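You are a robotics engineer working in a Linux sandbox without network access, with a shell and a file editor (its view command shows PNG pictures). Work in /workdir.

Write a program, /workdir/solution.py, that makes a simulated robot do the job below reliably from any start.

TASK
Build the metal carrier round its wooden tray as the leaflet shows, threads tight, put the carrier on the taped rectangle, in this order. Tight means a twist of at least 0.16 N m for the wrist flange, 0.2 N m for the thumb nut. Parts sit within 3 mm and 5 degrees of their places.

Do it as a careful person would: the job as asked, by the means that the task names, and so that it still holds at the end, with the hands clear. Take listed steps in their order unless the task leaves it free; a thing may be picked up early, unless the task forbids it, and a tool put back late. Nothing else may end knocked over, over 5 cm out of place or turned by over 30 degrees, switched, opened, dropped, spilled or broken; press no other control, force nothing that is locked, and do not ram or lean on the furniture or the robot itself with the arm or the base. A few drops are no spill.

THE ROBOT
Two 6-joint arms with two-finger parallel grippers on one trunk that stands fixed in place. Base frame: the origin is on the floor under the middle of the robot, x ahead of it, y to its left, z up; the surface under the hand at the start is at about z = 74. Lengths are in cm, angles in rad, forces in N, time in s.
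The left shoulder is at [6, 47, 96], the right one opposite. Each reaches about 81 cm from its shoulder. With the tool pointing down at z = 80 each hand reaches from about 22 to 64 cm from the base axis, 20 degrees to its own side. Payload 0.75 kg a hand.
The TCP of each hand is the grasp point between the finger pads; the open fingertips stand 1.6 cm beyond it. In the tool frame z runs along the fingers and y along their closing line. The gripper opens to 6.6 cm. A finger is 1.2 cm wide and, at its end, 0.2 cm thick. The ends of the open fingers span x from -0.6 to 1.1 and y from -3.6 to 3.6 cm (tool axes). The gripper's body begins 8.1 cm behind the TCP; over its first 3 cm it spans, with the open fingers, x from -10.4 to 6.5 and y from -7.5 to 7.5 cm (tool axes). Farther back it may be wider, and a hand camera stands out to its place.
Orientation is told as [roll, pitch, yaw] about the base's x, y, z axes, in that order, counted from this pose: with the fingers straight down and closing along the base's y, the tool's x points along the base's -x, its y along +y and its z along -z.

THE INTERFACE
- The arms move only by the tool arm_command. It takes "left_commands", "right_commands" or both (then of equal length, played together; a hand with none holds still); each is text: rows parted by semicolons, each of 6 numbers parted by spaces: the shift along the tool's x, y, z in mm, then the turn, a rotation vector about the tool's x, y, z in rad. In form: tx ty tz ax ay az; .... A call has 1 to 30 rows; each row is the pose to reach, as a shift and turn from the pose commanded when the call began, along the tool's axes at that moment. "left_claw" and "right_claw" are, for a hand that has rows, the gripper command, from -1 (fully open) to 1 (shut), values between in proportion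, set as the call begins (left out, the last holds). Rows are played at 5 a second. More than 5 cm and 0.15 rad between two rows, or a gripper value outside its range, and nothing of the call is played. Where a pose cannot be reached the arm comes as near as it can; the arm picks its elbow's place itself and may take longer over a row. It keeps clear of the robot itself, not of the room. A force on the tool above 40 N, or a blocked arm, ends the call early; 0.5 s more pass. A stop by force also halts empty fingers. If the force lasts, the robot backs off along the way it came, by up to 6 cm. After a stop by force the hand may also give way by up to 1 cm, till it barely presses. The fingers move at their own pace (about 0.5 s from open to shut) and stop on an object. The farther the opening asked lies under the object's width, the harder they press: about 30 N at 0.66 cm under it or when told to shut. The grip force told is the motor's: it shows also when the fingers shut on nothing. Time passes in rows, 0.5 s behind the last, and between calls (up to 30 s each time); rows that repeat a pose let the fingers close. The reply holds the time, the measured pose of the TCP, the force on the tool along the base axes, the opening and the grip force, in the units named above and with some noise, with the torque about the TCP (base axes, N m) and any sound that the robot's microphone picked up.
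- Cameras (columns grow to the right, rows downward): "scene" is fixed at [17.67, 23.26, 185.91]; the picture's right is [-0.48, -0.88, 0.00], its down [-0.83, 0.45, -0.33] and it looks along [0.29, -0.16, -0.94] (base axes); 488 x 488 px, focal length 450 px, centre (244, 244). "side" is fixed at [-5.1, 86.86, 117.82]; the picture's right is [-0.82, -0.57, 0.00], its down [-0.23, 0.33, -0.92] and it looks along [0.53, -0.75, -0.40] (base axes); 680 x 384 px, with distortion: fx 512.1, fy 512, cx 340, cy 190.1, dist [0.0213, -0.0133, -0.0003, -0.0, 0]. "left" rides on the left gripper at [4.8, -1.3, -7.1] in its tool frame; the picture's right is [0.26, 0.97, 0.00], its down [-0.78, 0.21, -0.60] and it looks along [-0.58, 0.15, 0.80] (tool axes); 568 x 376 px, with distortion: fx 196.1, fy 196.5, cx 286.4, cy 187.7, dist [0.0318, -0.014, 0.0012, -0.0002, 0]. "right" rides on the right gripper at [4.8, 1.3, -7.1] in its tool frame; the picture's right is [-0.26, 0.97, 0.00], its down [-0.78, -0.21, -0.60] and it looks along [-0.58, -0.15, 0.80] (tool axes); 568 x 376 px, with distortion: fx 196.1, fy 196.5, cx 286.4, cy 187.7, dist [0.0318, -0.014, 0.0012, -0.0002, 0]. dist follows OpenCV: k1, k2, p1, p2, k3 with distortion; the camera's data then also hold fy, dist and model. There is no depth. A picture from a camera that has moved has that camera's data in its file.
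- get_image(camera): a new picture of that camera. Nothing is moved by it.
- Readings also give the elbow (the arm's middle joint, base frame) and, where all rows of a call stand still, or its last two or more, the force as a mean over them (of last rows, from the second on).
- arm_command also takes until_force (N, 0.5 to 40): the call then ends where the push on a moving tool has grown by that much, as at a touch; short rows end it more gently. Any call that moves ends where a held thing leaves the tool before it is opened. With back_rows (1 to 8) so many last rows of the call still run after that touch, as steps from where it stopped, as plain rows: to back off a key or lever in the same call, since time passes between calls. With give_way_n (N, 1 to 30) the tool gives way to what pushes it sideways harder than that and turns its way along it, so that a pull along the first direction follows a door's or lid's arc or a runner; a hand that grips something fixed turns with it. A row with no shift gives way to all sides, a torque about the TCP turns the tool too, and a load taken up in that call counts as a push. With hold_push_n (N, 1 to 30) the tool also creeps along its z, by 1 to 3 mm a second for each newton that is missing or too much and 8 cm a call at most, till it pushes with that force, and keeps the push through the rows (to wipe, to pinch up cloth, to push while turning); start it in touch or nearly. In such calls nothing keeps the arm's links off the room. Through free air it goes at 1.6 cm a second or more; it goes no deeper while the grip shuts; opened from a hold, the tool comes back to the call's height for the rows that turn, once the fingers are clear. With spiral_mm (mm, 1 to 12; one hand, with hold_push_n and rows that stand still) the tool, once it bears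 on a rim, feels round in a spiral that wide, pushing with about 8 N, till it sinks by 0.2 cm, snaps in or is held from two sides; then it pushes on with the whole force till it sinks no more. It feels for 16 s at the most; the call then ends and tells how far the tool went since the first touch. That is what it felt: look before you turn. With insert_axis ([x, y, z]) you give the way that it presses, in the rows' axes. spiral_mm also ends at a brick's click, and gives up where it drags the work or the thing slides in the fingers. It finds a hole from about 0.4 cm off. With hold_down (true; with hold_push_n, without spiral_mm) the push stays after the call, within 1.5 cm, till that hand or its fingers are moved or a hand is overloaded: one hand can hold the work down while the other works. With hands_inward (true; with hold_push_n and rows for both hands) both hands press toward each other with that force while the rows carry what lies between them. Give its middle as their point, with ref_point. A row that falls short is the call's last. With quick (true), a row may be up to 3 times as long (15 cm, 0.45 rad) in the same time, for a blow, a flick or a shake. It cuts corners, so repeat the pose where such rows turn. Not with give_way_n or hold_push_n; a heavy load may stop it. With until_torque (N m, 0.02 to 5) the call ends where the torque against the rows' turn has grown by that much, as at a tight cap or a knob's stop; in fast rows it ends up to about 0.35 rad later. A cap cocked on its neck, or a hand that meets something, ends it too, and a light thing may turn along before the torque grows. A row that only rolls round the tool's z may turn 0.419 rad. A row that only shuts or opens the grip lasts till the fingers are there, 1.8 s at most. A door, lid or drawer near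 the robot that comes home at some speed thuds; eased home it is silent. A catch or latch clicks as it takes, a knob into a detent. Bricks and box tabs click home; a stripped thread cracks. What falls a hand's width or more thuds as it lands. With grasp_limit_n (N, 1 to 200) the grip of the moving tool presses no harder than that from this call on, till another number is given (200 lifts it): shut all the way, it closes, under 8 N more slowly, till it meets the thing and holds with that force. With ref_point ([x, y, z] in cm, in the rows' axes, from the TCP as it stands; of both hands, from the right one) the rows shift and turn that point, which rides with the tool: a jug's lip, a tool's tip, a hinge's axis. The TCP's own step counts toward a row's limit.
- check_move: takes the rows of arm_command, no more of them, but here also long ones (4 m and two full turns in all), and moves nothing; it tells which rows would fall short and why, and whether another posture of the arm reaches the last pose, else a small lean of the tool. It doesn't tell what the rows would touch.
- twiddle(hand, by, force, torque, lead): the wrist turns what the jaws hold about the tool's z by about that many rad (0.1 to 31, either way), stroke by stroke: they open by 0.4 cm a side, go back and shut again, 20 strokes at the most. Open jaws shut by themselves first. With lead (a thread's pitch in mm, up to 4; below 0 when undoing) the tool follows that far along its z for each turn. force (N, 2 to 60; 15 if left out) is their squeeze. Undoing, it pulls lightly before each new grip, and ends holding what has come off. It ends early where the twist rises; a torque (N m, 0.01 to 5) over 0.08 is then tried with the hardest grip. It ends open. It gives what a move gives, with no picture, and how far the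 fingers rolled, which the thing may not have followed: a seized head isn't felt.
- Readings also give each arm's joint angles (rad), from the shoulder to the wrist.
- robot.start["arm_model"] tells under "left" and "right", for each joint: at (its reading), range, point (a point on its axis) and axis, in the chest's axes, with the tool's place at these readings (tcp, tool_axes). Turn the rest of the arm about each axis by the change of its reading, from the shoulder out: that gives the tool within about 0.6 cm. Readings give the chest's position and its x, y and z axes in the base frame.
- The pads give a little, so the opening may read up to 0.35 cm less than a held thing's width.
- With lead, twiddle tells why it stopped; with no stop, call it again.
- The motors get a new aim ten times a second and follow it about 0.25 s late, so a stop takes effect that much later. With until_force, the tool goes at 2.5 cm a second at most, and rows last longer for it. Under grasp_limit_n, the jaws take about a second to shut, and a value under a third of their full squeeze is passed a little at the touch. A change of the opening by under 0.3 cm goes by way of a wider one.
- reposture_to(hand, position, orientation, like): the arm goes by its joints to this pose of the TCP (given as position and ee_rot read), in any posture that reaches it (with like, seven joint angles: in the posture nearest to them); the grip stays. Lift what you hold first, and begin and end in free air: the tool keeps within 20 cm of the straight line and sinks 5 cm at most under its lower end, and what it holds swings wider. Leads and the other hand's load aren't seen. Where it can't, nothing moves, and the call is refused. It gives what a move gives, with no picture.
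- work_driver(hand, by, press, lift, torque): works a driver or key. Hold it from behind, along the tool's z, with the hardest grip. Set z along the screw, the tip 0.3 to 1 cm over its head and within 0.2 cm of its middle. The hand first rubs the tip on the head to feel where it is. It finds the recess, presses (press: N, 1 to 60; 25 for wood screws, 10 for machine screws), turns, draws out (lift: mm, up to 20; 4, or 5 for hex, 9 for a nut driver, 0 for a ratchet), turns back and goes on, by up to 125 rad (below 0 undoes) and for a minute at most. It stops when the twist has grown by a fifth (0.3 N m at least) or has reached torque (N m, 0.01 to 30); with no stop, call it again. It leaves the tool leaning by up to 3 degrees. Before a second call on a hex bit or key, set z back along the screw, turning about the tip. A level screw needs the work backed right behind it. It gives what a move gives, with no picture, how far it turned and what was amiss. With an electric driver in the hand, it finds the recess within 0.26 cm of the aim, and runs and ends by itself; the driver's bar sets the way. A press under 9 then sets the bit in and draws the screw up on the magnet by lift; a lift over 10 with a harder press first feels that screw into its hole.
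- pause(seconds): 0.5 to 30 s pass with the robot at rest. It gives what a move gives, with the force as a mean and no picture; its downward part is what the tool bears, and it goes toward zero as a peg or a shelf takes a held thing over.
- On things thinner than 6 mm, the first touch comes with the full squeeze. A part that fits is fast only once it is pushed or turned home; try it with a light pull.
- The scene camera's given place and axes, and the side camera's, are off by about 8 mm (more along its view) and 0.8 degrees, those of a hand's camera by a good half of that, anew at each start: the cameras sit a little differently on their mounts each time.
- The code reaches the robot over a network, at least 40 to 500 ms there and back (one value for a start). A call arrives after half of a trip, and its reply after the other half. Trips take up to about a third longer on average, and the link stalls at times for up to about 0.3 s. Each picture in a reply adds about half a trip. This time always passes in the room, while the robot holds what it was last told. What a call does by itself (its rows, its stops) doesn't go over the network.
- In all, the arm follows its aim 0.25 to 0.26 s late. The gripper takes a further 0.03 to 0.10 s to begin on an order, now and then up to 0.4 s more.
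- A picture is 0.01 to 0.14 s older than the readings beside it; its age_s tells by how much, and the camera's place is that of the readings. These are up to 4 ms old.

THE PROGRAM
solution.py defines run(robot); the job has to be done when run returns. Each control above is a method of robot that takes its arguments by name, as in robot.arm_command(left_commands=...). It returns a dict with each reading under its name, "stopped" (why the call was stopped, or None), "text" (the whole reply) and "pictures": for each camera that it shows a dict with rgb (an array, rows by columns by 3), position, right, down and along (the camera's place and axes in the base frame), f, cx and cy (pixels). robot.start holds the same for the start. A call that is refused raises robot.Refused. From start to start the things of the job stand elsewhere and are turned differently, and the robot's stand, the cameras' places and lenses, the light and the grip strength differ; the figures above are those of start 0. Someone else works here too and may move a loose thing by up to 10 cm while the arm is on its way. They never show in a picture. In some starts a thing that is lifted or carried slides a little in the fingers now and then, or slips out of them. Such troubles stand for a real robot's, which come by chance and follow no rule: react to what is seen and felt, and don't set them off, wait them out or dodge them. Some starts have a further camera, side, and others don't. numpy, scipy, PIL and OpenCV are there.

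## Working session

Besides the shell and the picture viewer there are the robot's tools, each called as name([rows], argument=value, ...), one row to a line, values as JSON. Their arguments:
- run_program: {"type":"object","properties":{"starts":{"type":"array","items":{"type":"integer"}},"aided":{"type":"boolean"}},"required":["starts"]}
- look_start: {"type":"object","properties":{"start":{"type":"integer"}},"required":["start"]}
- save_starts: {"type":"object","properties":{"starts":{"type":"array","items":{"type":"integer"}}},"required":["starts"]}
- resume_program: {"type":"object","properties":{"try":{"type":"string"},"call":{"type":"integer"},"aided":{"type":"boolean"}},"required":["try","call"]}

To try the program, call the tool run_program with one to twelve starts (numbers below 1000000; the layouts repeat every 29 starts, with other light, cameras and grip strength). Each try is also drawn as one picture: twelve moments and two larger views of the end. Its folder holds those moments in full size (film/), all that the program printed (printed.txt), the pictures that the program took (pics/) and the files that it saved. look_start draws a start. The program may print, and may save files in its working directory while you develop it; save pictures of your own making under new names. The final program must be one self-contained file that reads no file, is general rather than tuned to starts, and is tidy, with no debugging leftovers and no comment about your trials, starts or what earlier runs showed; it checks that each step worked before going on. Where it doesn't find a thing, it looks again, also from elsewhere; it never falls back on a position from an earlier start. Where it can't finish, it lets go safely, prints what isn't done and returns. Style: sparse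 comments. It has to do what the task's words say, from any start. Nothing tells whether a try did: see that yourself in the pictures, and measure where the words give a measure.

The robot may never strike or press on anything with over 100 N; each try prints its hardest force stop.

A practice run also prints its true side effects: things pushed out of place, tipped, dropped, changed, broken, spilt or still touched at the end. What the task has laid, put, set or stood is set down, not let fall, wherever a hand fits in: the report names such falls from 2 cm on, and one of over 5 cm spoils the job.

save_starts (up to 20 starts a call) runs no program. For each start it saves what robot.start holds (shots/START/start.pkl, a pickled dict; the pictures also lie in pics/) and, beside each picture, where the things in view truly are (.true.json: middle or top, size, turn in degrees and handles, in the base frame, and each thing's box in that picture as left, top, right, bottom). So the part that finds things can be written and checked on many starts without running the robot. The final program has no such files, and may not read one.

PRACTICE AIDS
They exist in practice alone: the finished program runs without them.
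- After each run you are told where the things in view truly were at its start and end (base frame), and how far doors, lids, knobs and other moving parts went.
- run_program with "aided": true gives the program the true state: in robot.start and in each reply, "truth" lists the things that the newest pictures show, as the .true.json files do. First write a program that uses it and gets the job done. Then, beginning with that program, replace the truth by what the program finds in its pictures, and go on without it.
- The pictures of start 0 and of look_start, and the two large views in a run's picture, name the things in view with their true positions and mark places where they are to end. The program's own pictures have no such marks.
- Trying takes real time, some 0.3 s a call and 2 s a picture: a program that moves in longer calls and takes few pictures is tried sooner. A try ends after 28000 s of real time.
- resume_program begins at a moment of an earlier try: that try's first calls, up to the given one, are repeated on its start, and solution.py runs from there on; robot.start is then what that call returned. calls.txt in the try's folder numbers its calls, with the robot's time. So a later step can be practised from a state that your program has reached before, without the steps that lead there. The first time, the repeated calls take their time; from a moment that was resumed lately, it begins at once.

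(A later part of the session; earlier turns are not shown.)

```bash
cd /workdir && cat src/d_vision.py src/e_world.py src/f_arm.py src/g_plan.py
```

```text
# ---------------------------------------------------------------- vision

def ramp(x, a, b):
    return np.clip((x - a) / (b - a), 0, 1)


class View:
    """A picture with its lens; its pose has x to the right, y down and z along the view."""

    def __init__(self, pic):
        self.rgb = np.asarray(pic["rgb"])
        u, _, vt = np.linalg.svd(np.c_[pic["right"], pic["down"], pic["along"]])
        self.told = self.pose = Pose(pic["position"], u @ vt)
        self.f = vec(pic["f"], pic.get("fy", pic["f"]))
        self.c = vec(pic["cx"], pic["cy"]) - 0.5
        self.dist = np.array(pic.get("dist", np.zeros(5)), float)
        self.size = vec(*self.rgb.shape[1::-1])
        self.smooth = cv2.GaussianBlur(self.rgb.astype(np.float32), (0, 0), 0.7)
        r, g, b = cv2.split(self.smooth)
        total = r + g + b + 40
        self.feat = cv2.merge([np.sqrt(total / 3) / 5, 4 * (2 * g - r - b) / total, 2.5 * (r - b) / total])
        self.maps = {}

    def project(self, P):
        x, y = (P[..., i] / np.maximum(P[..., 2], 0.5) for i in (0, 1))
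        k1, k2, p1, p2, _ = self.dist
        r2 = np.minimum(x * x + y * y, 3.5)
        k = 1 + k1 * r2 + k2 * r2 * r2
        return np.stack([x * k + 2 * p1 * x * y + p2 * (r2 + 2 * x * x),
                         y * k + p1 * (r2 + 2 * y * y) + 2 * p2 * x * y], -1) * self.f + self.c

    def inside(self, uv, border=3):
        return np.all((uv > border) & (uv < self.size - 1 - border), -1)

    def pick(self, maps, layer, uv, outside):
        at = np.clip(uv + 0.5, 0, self.size - 1).astype(int)
        return np.where(self.inside(uv, 0), maps[layer, at[..., 1], at[..., 0]], outside)

    def soften(self, name, size):
        """The maps of that name, each spread over so many pixels."""
        if (name, size) not in self.maps:
            disc = cv2.getStructuringElement(cv2.MORPH_ELLIPSE, (2 * int(size / 3) + 1,) * 2)
            self.maps[name, size] = np.array([cv2.GaussianBlur(cv2.dilate(m, disc), (0, 0), 0.35 * size)
                                              for m in getattr(self, name)])
        return self.maps[name, size]

    def oriented(self):
        """For 12 directions, how much of an edge with that normal lies at each pixel."""
        gx, gy = (cv2.Sobel(self.feat, cv2.CV_32F, i, 1 - i, ksize=3) / 8 for i in (1, 0))
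        xx, xy, yy = (sum(cv2.split(m)) for m in (gx * gx, gx * gy, gy * gy))
        length = np.hypot(xx - yy, 2 * xy) + 1e-9
        power, c, s = (xx + yy) / (xx + yy + 0.05 ** 2), (xx - yy) / length / 2, xy / length
        turns = np.arange(12, dtype=np.float32) * np.float32(PI / 6)
        return [power * np.square(np.square(np.square(0.5 + c * np.cos(a) + s * np.sin(a)))) for a in turns]

    def colours(self):
        """How much each pixel has of each colour, with the table's green as the white balance."""
        r, g, b = cv2.split(self.smooth + 5)
        u, v, light = np.log(r / g), np.log(b / g), (r + g + b) / 3
        green = (u < -0.13) & (v < -0.07) & (v > -0.35) & (g > 55)
        level = 105.0
        if green.sum() > 2000:
            u, v, level = u - np.median(u[green]) - 0.25, v - np.median(v[green]) - 0.18, np.median(light[green])
        out = np.zeros((9,) + u.shape, np.float32)
        out[TAPE] = ramp(-v, 0.4, 0.65) * ramp(u, 0.24, 0.14)
        fringe = ramp(-v, 0.15, 0.25) * ramp(u + 0.4 * v, -0.18, -0.26)
        out[DARK] = ramp(light / level, 0.8, 0.55)
        out[GROUND] = np.maximum(ramp(np.hypot(u + 0.25, v + 0.18), 0.19, 0.09), np.maximum(out[TAPE], fringe))
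        out[RED] = ramp(u, 0.3, 0.55) * ramp(v, -0.5, -0.3)
        out[WARM] = ramp(u - v, 0.15, 0.4) * ramp(u, -0.04, 0.1) * (1 - out[RED])
        out[BLUE] = ramp(v - u, 0.2, 0.5)
        out[GREY] = ramp(np.hypot(u, v), 0.26, 0.14) * ramp(light / level, 0.5, 0.7)
        out[WHITE] = out[GREY] * ramp(light / level, 1.1, 1.4)
        out[OTHER] = 1 - out[GROUND]
        return out


def unhidden(view, pts, others):
    """Which points of the camera's frame are in the picture with nothing before them."""
    seen = (pts[:, 2] > 2) & view.inside(view.project(pts))
    for shape, rel, margin in others:
        back = rel.inv
        seen[seen] = ~shape.hides(back.p, back(pts[seen]), margin)
    return seen


def visible(view, shape, rel, others, px=4.0):
    """Place, direction and weight of the edge points that show of a shape at pose rel in the camera's frame."""
    step = 0.1 * 1.5 ** round(np.log(max(px * max(norm(rel.p), 9) / view.f[0], 0.1) / 0.1) / np.log(1.5))
    E = shape.edges(rel.inv.p, round(step, 3))
    return E[unhidden(view, rel(E[:, :3]), [*others, (shape, rel, -0.02)])]


def normals(view, E, rel):
    P = rel(E[:, :3])
    uv = view.project(P)
    t = (view.project(P + 0.01 * E[:, 3:6] @ rel.R.T) - uv) / 0.01
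    w = E[:, 6] * np.minimum(norm(t, axis=1) * P[:, 2] / view.f[0], 1)
    t = unit(t)
    return P, uv, np.c_[-t[:, 1], t[:, 0]], w


def slopes(view, P, n, origin):
    """How far each point moves along its normal in the picture as its body is nudged."""
    uv = view.project(P)
    g = np.stack([np.sum((view.project(P + 0.01 * e) - uv) * n, 1) / 0.01 for e in I3], 1)
    return np.c_[g, np.cross(P - origin, g)]


def matches(view, E, rel, sigma):
    """Soft matches to the picture's edges: residuals in pixels, weights, slopes, and the share matched."""
    P, uv, n, w = normals(view, E, rel)
    reach = int(2.5 * sigma + 2)
    s = np.arange(-reach, reach + 0.01, 0.5)
    at = uv[:, None, None] + s[:, None, None] * n[:, None, None] + vec(-1.5, 0, 1.5)[:, None] * (n[:, ::-1] * (1, -1))[:, None, None]
    at = at.reshape(len(E), -1, 2).astype(np.float32)
    F = cv2.remap(view.feat, at, None, cv2.INTER_LINEAR, borderMode=cv2.BORDER_REPLICATE)
    F = F.reshape(len(E), len(s), 3, 3).mean(2)
    g = norm(F[:, 2:] - F[:, :-2], axis=2)
    a, b, c = g[:, :-2], g[:, 1:-1], g[:, 2:]
    peak = (b >= a) & (b > c)
    off = s[2:-2] + 0.25 * np.where(peak, (a - c) / np.minimum(a - 2 * b + c, -1e-9), 0)
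    p = peak * b ** 2 / (b ** 2 + 0.05 ** 2) * (0.5 + np.minimum(b, 0.4) / 0.8) * np.exp(-0.5 * (off / sigma) ** 2)
    total = p.sum(1)
    share = w @ np.minimum(p.max(1) / 0.5, 1) / (w.sum() + 1e-9)
    return (p * off).sum(1) / (total + 1e-9), w * total / (total + 0.12), slopes(view, P, n, rel.p), share


def tint(view, spots, rels, maps=None):
    """How well the colours of the picture suit the spots, for each of the poses."""
    if not len(spots):
        return np.full(rels.p.shape[:-1], 0.5)
    maps = view.colours if maps is None else maps
    return view.pick(maps, spots[:, 3].astype(int), view.project(rels(spots[:, :3])), 0.4) @ spots[:, 4] / spots[:, 4].sum()


def peaks(points, scores, apart, count):
    """Indices of the best scores that lie apart from each other."""
    out, scores = [], scores.copy()
    while len(out) < count and scores.max() > -np.inf:
        out.append(scores.argmax())
        scores[np.abs(points - points[out[-1]]).max(1) < apart] = -np.inf
    return out


def rough_poses(view, E, spots, rel, root):
    """Searches the poses that root allows, from coarse to fine; gives the best few, in units of root."""
    E = E[::1 + len(E) // 140]
    P, _, n, w = normals(view, E, rel)
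    J = slopes(view, P, n, rel.p) @ root
    power, axes = np.linalg.eigh(2 * J.T @ (J * w[:, None]) / w.sum())
    scale = np.sqrt(np.maximum(power, 1e-6))
    layer = np.round(np.arctan2(n[:, 1], n[:, 0]) * 12 / PI).astype(int) % 12
    kept, reach = np.zeros((1, 6)), 2.6 * scale
    for size, count in ((12, 14), (6, 8), (3, 3)):
        steps = np.floor(reach / size + 0.4)
        if size > 3 and len(kept) * np.prod(2 * np.floor(2 * reach / size + 0.4) + 1) < 5000:
            continue
        stride = size * max(1.0, (len(kept) * np.prod(2 * steps + 1) / 12000) ** 0.3)
        near = grid(*(stride * np.arange(-k, k + 1) for k in np.floor(reach / stride + 0.4)))
        tried = (kept[:, None] + near).reshape(-1, 6)
        Z = (tried / scale) @ axes.T
        rels = rel.nudged(Z @ root.T)
        score = view.pick(view.soften("oriented", size), layer, view.project(rels(E[:, :3])), 0.2) @ w / w.sum()
        score += 0.4 * tint(view, spots, rels) - 0.006 * (Z * Z).sum(1)
        kept, reach = tried[peaks(tried, score, 1.5 * size, count)], np.minimum(reach, 0.6 * stride)
    return (kept / scale) @ axes.T


class Fit:
    """The pose of a shape in the camera's frame, fitted to the picture from a guess with a covariance."""

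    def __init__(self, view, shape, guess, cov, others=()):
        self.rel, self.share, self.tint, self.seen, self.part, self.score = guess, 0.0, 0.0, 0.0, 0.0, -1.0
        E = visible(view, shape, guess, others, 5.0)
        if E[:, 6].sum() < 3:
            return
        root = np.linalg.cholesky(cov)
        spots = shape.spots[unhidden(view, guess(shape.spots[:, :3]), others)]
        tries = [self.refine(view, shape, guess, root, z, others, spots, (2.5, 2, 1.5))
                 for z in rough_poses(view, E, spots, guess, root)]
        z = max(tries, key=lambda t: t[0])[1]
        self.score, z = self.refine(view, shape, guess, root, z, others, spots, (1.2, 1, 1))
        self.off = norm(z)
        E = shape.edges(self.rel.inv.p, 0.506)
        E = E[~shape.hides(self.rel.inv.p, E[:, :3], -0.02)]
        self.part = E[unhidden(view, self.rel(E[:, :3]), others), 6].sum() / (E[:, 6].sum() + 1e-9)

    def refine(self, view, shape, guess, root, z, others, spots, sigmas):
        self.rel = guess.nudged(root @ z)
        E = visible(view, shape, self.rel, others, 3.5)
        self.seen = E[:, 6].sum()
        if self.seen < 3:
            return -1.0, z
        for sigma in sigmas:
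            r, w, J, self.share = matches(view, E, self.rel, sigma)
            w = w * 0.6 / sigma ** 2
            self.info, self.pull = J.T @ (J * w[:, None]), J.T @ (w * r)
            self.at = self.rel
            z = z + np.linalg.solve(root.T @ self.info @ root + np.eye(6), root.T @ self.pull - z)
            self.rel = guess.nudged(root @ z)
        self.tint = float(tint(view, spots, self.rel))
        return self.share + 0.4 * self.tint - 0.006 * z @ z, z


# ---------------------------------------------------------------- things and cameras

def lever(d):
    """How a nudge of one point acts on a point that lies d from it."""
    out = np.eye(6)
    out[:3, 3:] = -skew(d)
    return out


class Mark:
    """Where a thing stands on the table, for as long as nothing moves it."""
    LOOSE = spread(3, 3, 0.01, 0.001, 0.001, 0.3)

    def __init__(self, pose, shift=0.3, turn=0.03):
        self.first = self.pose = flat(*pose.p[:2], pose.yaw)
        self.cov = spread(shift, shift, 0.01, 0.001, 0.001, turn)


class Thing:
    """A part; it stands on the table at its mark, or rides on its base (a hand or another thing) at rel."""

    def __init__(self, name, shape, period):
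        self.name, self.shape, self.period = name, shape, period
        self.base = self.rel = self.mark = self.play = None
        self.radius = norm(np.abs(shape.boxes).sum(1), axis=1).max() if len(shape.boxes) else 0.0

    @property
    def known(self):
        return self.mark is not None or isinstance(self.base, Arm) or self.base is not None and self.base.known

    @property
    def pose(self):
        return self.mark.pose if self.base is None else self.base.pose @ self.rel

    def stand(self, pose, shift=0.3, turn=0.03):
        self.base, self.mark = None, Mark(pose, shift, turn)

    def ride(self, base, rel, play):
        self.base, self.rel, self.play, self.mark = base, rel, play, None

    def on(self, other):
        return self is other or self.base is other or isinstance(self.base, Thing) and self.base.on(other)


class Eye:
    """The scene camera, with what is known of its errors: x[6:] nudges it."""
    DOUBT = vec(*[1e-3] * 6, 1.0, 1.0, 1.8, 0.012, 0.012, 0.012)

    def __init__(self, name, mount):
        self.name, self.mount, self.x, self.cov = name, mount, np.zeros(12), spread(*self.DOUBT)

    def angles_of(self, view):
        return np.zeros(6)

    def camera(self, q):
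        """The camera's pose, and how each error nudges it."""
        return self.mount.nudged(self.x[6:]), np.c_[np.zeros((6, 6)), np.eye(6)]


class Sighting:
    """What one picture says of a mark, or of the fingers where there is none."""

    def __init__(self, eye, q, mark, fit):
        self.eye, self.q, self.mark = eye, q, mark
        self.rel = fit.at.nudged(np.linalg.solve(fit.info + spread(0.5, 0.5, 0.5, 8, 8, 8), fit.pull))
        arm = lever(self.rel.p)
        noise = arm @ spread(*[0.03] * 3, *[0.0012] * 3) @ arm.T + spread(0.02, 0.02, 0.003 * norm(self.rel.p), *[0.003] * 3)
        self.weight = np.linalg.solve(np.eye(6) + fit.info @ noise, fit.info)

    def terms(self):
        """The miss, and its slopes by the eye's errors and by the mark's pose."""
        cam, J = self.eye.camera(self.q)
        if self.mark is None:
            pose, J[:, :6] = chain(self.eye.name, self.q + self.eye.x[:6])[0], 0
        else:
            pose = self.mark.pose
        into = both(cam.R.T)
        return (cam.inv @ pose).minus(self.rel), -into @ lever(pose.p - cam.p) @ J, into


def adjust(eyes, sightings, rounds=2):
    """Finds the errors of arms and cameras, and the marks, that agree best with all sightings."""
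    marks = list({id(s.mark): s.mark for s in sightings if s.mark}.values())
    ends = np.cumsum([0] + [12] * len(eyes) + [6] * len(marks))
    slot = {id(o): np.arange(a, b) for o, a, b in zip(eyes + marks, ends, ends[1:])}
    prior = 1 / np.concatenate([e.DOUBT ** 2 for e in eyes] + [np.diag(Mark.LOOSE)] * len(marks))
    for again in range(rounds):
        H = np.diag(prior)
        b = -prior * np.concatenate([e.x for e in eyes] + [m.pose.minus(m.first) for m in marks])
        for s in sightings:
            miss, J, by_mark = s.terms()
            at = slot[id(s.eye)]
            if s.mark:
                J, at = np.c_[J, by_mark], np.r_[at, slot[id(s.mark)]]
            s.miss = miss @ s.weight @ miss
            W = s.weight / (1 + s.miss / 15) if again or hasattr(s, "used") else s.weight
            H[np.ix_(at, at)] += J.T @ W @ J
            b[at] -= J.T @ W @ miss
            s.used = True
        cov = np.linalg.inv(H)
        step = cov @ b
        for o in eyes + marks:
            at = slot[id(o)]
            o.cov = cov[np.ix_(at, at)]
            if o in eyes:
                o.x = o.x + step[at]
            else:
                o.pose = o.pose.nudged(step[at])


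# ---------------------------------------------------------------- the arms

LOW = vec(-1.7, -1.2, 0.55, -1.6, 0.14, -2.93)
HIGH = vec(1.9, 1.15, 2.7, 1.6, 1.95, 2.93)
OPEN = 6.6


class Arm(Eye):
    """An arm with its hand camera; x[:6] are the errors of its joint readings."""
    DOUBT = vec(0.012, 0.012, 0.015, 0.05, 0.05, 0.08, 0.4, 0.45, 0.45, 0.006, 0.006, 0.006)
    STICK = vec(3, 17, 5, 4.5, 5.5, 4.5) / 1000

    def __init__(self, robot, name):
        self.robot, self.name, self.held = robot, name, None
        self.read(robot.start)
        self.aim, self.opening = self.told, self.width
        self.stick, self.sag = self.STICK.copy(), vec(0, -0.004, 0, 0, 0, 0)
        picture = robot.start["pictures"].get(name) or robot.get_image(camera=name)["pictures"][name]
        super().__init__(name, self.told.inv @ View(picture).told)

    def read(self, reply):
        roll, pitch, yaw = reply[self.name + "_ee_rot"]
        self.told = Pose(reply[self.name + "_position"], Rz(yaw) @ Ry(pitch) @ Rx(roll) @ DOWN)
        self.q, self.width = joints(self.name, self.told), reply[self.name + "_gripper_width"]
        self.force, self.reply = vec(*reply[self.name + "_force"]), reply

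    def angles_of(self, view):
        self.q = joints(self.name, view.told @ self.mount.inv)
        return self.q

    def camera(self, q):
        tool, axes, points = chain(self.name, q + self.x[:6])
        cam = tool @ self.mount.nudged(self.x[6:])
        return cam, np.c_[np.c_[np.cross(axes, cam.p - points), axes].T, both(tool.R)]

    @property
    def angles(self):
        return self.q + self.x[:6]

    @property
    def pose(self):
        return chain(self.name, self.angles)[0]

    def strain(self, T):
        """How awkward these tool poses are for the arm; infinite where it cannot take them."""
        q = joints(self.name, T) - self.x[:6]
        reach = np.maximum(stretch(self.name, T), stretch(self.name, chain(self.name, q)[0]))
        cost = (np.maximum(reach - 52, 0) / 4) ** 2 + (np.maximum(0.6 - q[..., 4], 0) / 0.35) ** 2
        cost += 0.5 * q[..., 3] ** 2 + (np.maximum(np.abs(q[..., 5]) - 2.4, 0) / 0.6) ** 2
        return np.where(np.all((q > LOW) & (q < HIGH), -1) & (reach < 59.3), cost, np.inf)

    def play(self, aims, opening=None, **options):
        """Sends aims, as the motors read them; tells whether all of them were played."""
        if opening is not None:
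            self.opening = opening
            options[self.name + "_claw"] = float(np.clip(1 - 2 * opening / OPEN, -1, 1))
        for i in range(0, len(aims.p), 30):
            rel = self.aim.inv @ aims[i:i + 30]
            rows = ";".join(" ".join(f"{v:.5f}" for v in row) for row in np.c_[10 * rel.p, log(rel.R)])
            self.read(self.robot.arm_command(**{self.name + "_commands": rows}, **options))
            if any(words in self.reply["text"] for words in ("now the measured", "out of reach")):
                self.aim = self.told
                return False
            self.aim = aims[i:i + 30][-1]
        return True

    def follow(self, legs, step=3.2, learn=True, **options):
        """Goes along runs of joint angles, each joint's aim leading by what it takes to move it."""
        rows, last = [], joints(self.name, self.aim)
        for leg in legs:
            way = np.diff(leg, axis=0)
            way = np.sign(way) * (np.abs(way) * len(way) > 0.0008)
            aims = np.r_[[last], leg[1:] - self.x[:6] + self.sag + way * self.stick]
            aims[:, 2] = np.maximum(aims[:, 2], 0.5)
            T = chain(self.name, aims)[0]
            d = T[1:].minus(T[:-1])
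            pace = np.max([norm(d[:, :3], axis=1) / step, norm(d[:, 3:], axis=1) / min(0.135, 0.07 * step),
                           np.abs(np.diff(aims[:, :3], axis=0)).max(1) / min(0.1, 0.035 * step)], 0)
            s = np.r_[0, np.cumsum(pace + 1e-9)]
            n = int(s[-1]) + 1
            marks = np.linspace(0, s[-1], n + 1)[1:]
            if n > 2:
                marks = np.interp(np.r_[np.arange(0.5, n), n], np.arange(n + 1), np.r_[0, marks])
            rows += [[np.interp(m, s, column) for column in aims.T] for m in marks]
            last = aims[-1]
        done = self.play(chain(self.name, np.array(rows + rows[-1:] * (n > 4)))[0], **options)
        if done and learn:
            miss = np.clip(leg[-1] - self.angles, -0.012, 0.012)
            self.sag += 0.3 * miss * np.abs(way[-1])
            self.stick = np.clip(self.stick + 0.2 * miss * way[-1], 0.6 * self.STICK, 1.7 * self.STICK)
        return done

    def straight(self, goal, start=None):
        start = start or self.pose
        d = goal.minus(start)
        count = 2 + int(norm(d[:3]) / 0.4 + norm(d[3:]) / 0.03)
        return joints(self.name, start.nudged(np.linspace(0, 1, count)[:, None] * d))

    def line(self, goal, step=1.5, **options):
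        return self.follow([self.straight(goal)], step, **options)

    def settle(self, goal, points=(TIP,), within=0.07, height=0.15, tries=5):
        """Corrects the pose till the given points of the tool are where the goal has them."""
        target = joints(self.name, goal)
        for i in range(tries + 1):
            miss = self.pose(points) - goal(points)
            if norm(miss[:, :2], axis=1).max() < within and np.abs(miss[:, 2]).max() < height:
                return True
            if i < tries:
                error = target - self.angles
                self.follow([np.array([self.angles, self.angles + error * (np.abs(error) > 0.0009)])], 1.5)
        return False

    def jaws(self, opening, rows=3, **options):
        """Sets the fingers while each joint rests in the middle of its friction."""
        return self.play(chain(self.name, np.tile(self.q + self.sag, (rows, 1)))[0], opening, **options)


# ---------------------------------------------------------------- keeping clear

def box_gaps(boxes, centres, radii):
    """The least gap between balls (last two axes) and boxes given as (rotations, middles, half sizes)."""
    R, middle, half = boxes
    flat_centres = centres.reshape(-1, 3)
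    lo, hi = flat_centres.min(0) - 7, flat_centres.max(0) + 7
    extent = (np.abs(R) @ half[..., None])[..., 0]
    near = np.all((middle + extent > lo) & (middle - extent < hi), 1)
    if not near.any():
        return np.full(centres.shape[:-2], 9.0)
    R, middle, half = (a[near].astype(np.float32) for a in boxes)
    local = flat_centres.astype(np.float32) @ R.transpose(1, 2, 0).reshape(3, -1)
    d = np.abs(local.reshape(-1, 3, len(R)) - np.einsum("bi,bij->jb", middle, R)) - half.T
    gap = np.sqrt(np.square(np.maximum(d, 0)).sum(1)) + np.minimum(d.max(1), 0)
    return (gap.min(1).reshape(centres.shape[:-1]) - radii).min(-1)


def boxes_of(placed):
    """The boxes of (shape, pose) pairs."""
    placed = [(s.boxes, T) for s, T in placed if len(s.boxes)]
    return (np.concatenate([np.zeros((0, 3, 3))] + [np.tile(T.R, (len(b), 1, 1)) for b, T in placed]),
            np.concatenate([np.zeros((0, 3))] + [T(b[:, 0]) for b, T in placed]),
            np.concatenate([np.zeros((0, 3))] + [b[:, 1] for b, T in placed]))


def arm_balls(hand, q, width, load=()):
    """Centres and radii of the balls that cover forearm, hand and load at these joint angles."""
    balls = np.vstack([hand_balls(hand, round(width, 1)), *load])
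    tool, _, points = chain(hand, q)
    elbow, wrist = points[..., 2:3, :], points[..., 3:4, :]
    fore = wrist + vec(0.15, 0.35, 0.55, 0.8)[:, None] * (elbow - wrist)
    return np.concatenate([tool(balls[:, :3]), fore], -2), np.r_[balls[:, 3], [3.6] * 4]


def stand_shape():
    S = Shape()
    S.bulk((-30, 17.5), (-65, 65), (40, 84))
    for s in SIDES:
        S.bulk((-4, 15), (s * 37, s * 57), (84, 100))
    return S


def route(start, goal, room, margin):
    """Joint angles to go by from start to goal; room(q) gives the gap to everything."""
    weights = vec(50, 50, 35, 14, 18, 9)
    ends = np.array([start, goal])
    tight = room(ends) - 0.15

    def clear(q):
        away = norm((q[:, None] - ends) * weights, axis=2)
        return room(q) >= np.minimum((tight + 0.12 * away).min(1), margin)

    def run(a, b):
        return np.linspace(a, b, 3 + int(norm((b - a) * weights) / 1.6))

    for count, wide in ((0, 0), (50, 0.6), (110, 1.0), (220, 1.5)):
        nodes = start + np.clip(rng.uniform(-0.35, 1.35, (count, 1)), 0, 1) * (goal - start)
        d = wide * rng.normal(size=(count, 6)) * (0.15, 0.3, 0.2, 0.1, 0.08, 0.3) * rng.uniform(0.2, 1.3, (count, 1))
        d[:, 1] = -np.abs(d[:, 1])
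        d[:, 4] -= (d[:, 1] + d[:, 2]) * np.cos(nodes[:, 3])
        nodes = np.clip(nodes + d, np.minimum(LOW + 0.1, ends.min(0)), np.maximum(HIGH - 0.1, ends.max(0)))
        nodes = np.r_[ends, nodes[clear(nodes)]] if count else ends
        cost, good = norm((nodes[:, None] - nodes) * weights, axis=2) + 5, set()
        for _ in range(2 + 2 * count):
            before = dijkstra(cost, indices=1, return_predecessors=True)[1]
            if before[0] < 0:
                break
            path = [0]
            while path[-1] != 1:
                path.append(before[path[-1]])
            for a, b in zip(path, path[1:]):
                if (a, b) not in good and not clear(run(nodes[a], nodes[b])).all():
                    cost[a, b] = cost[b, a] = 0
                    break
                good.add((a, b))
            else:
                return [run(nodes[a], nodes[b]) for a, b in zip(path, path[1:])]
    return None
```

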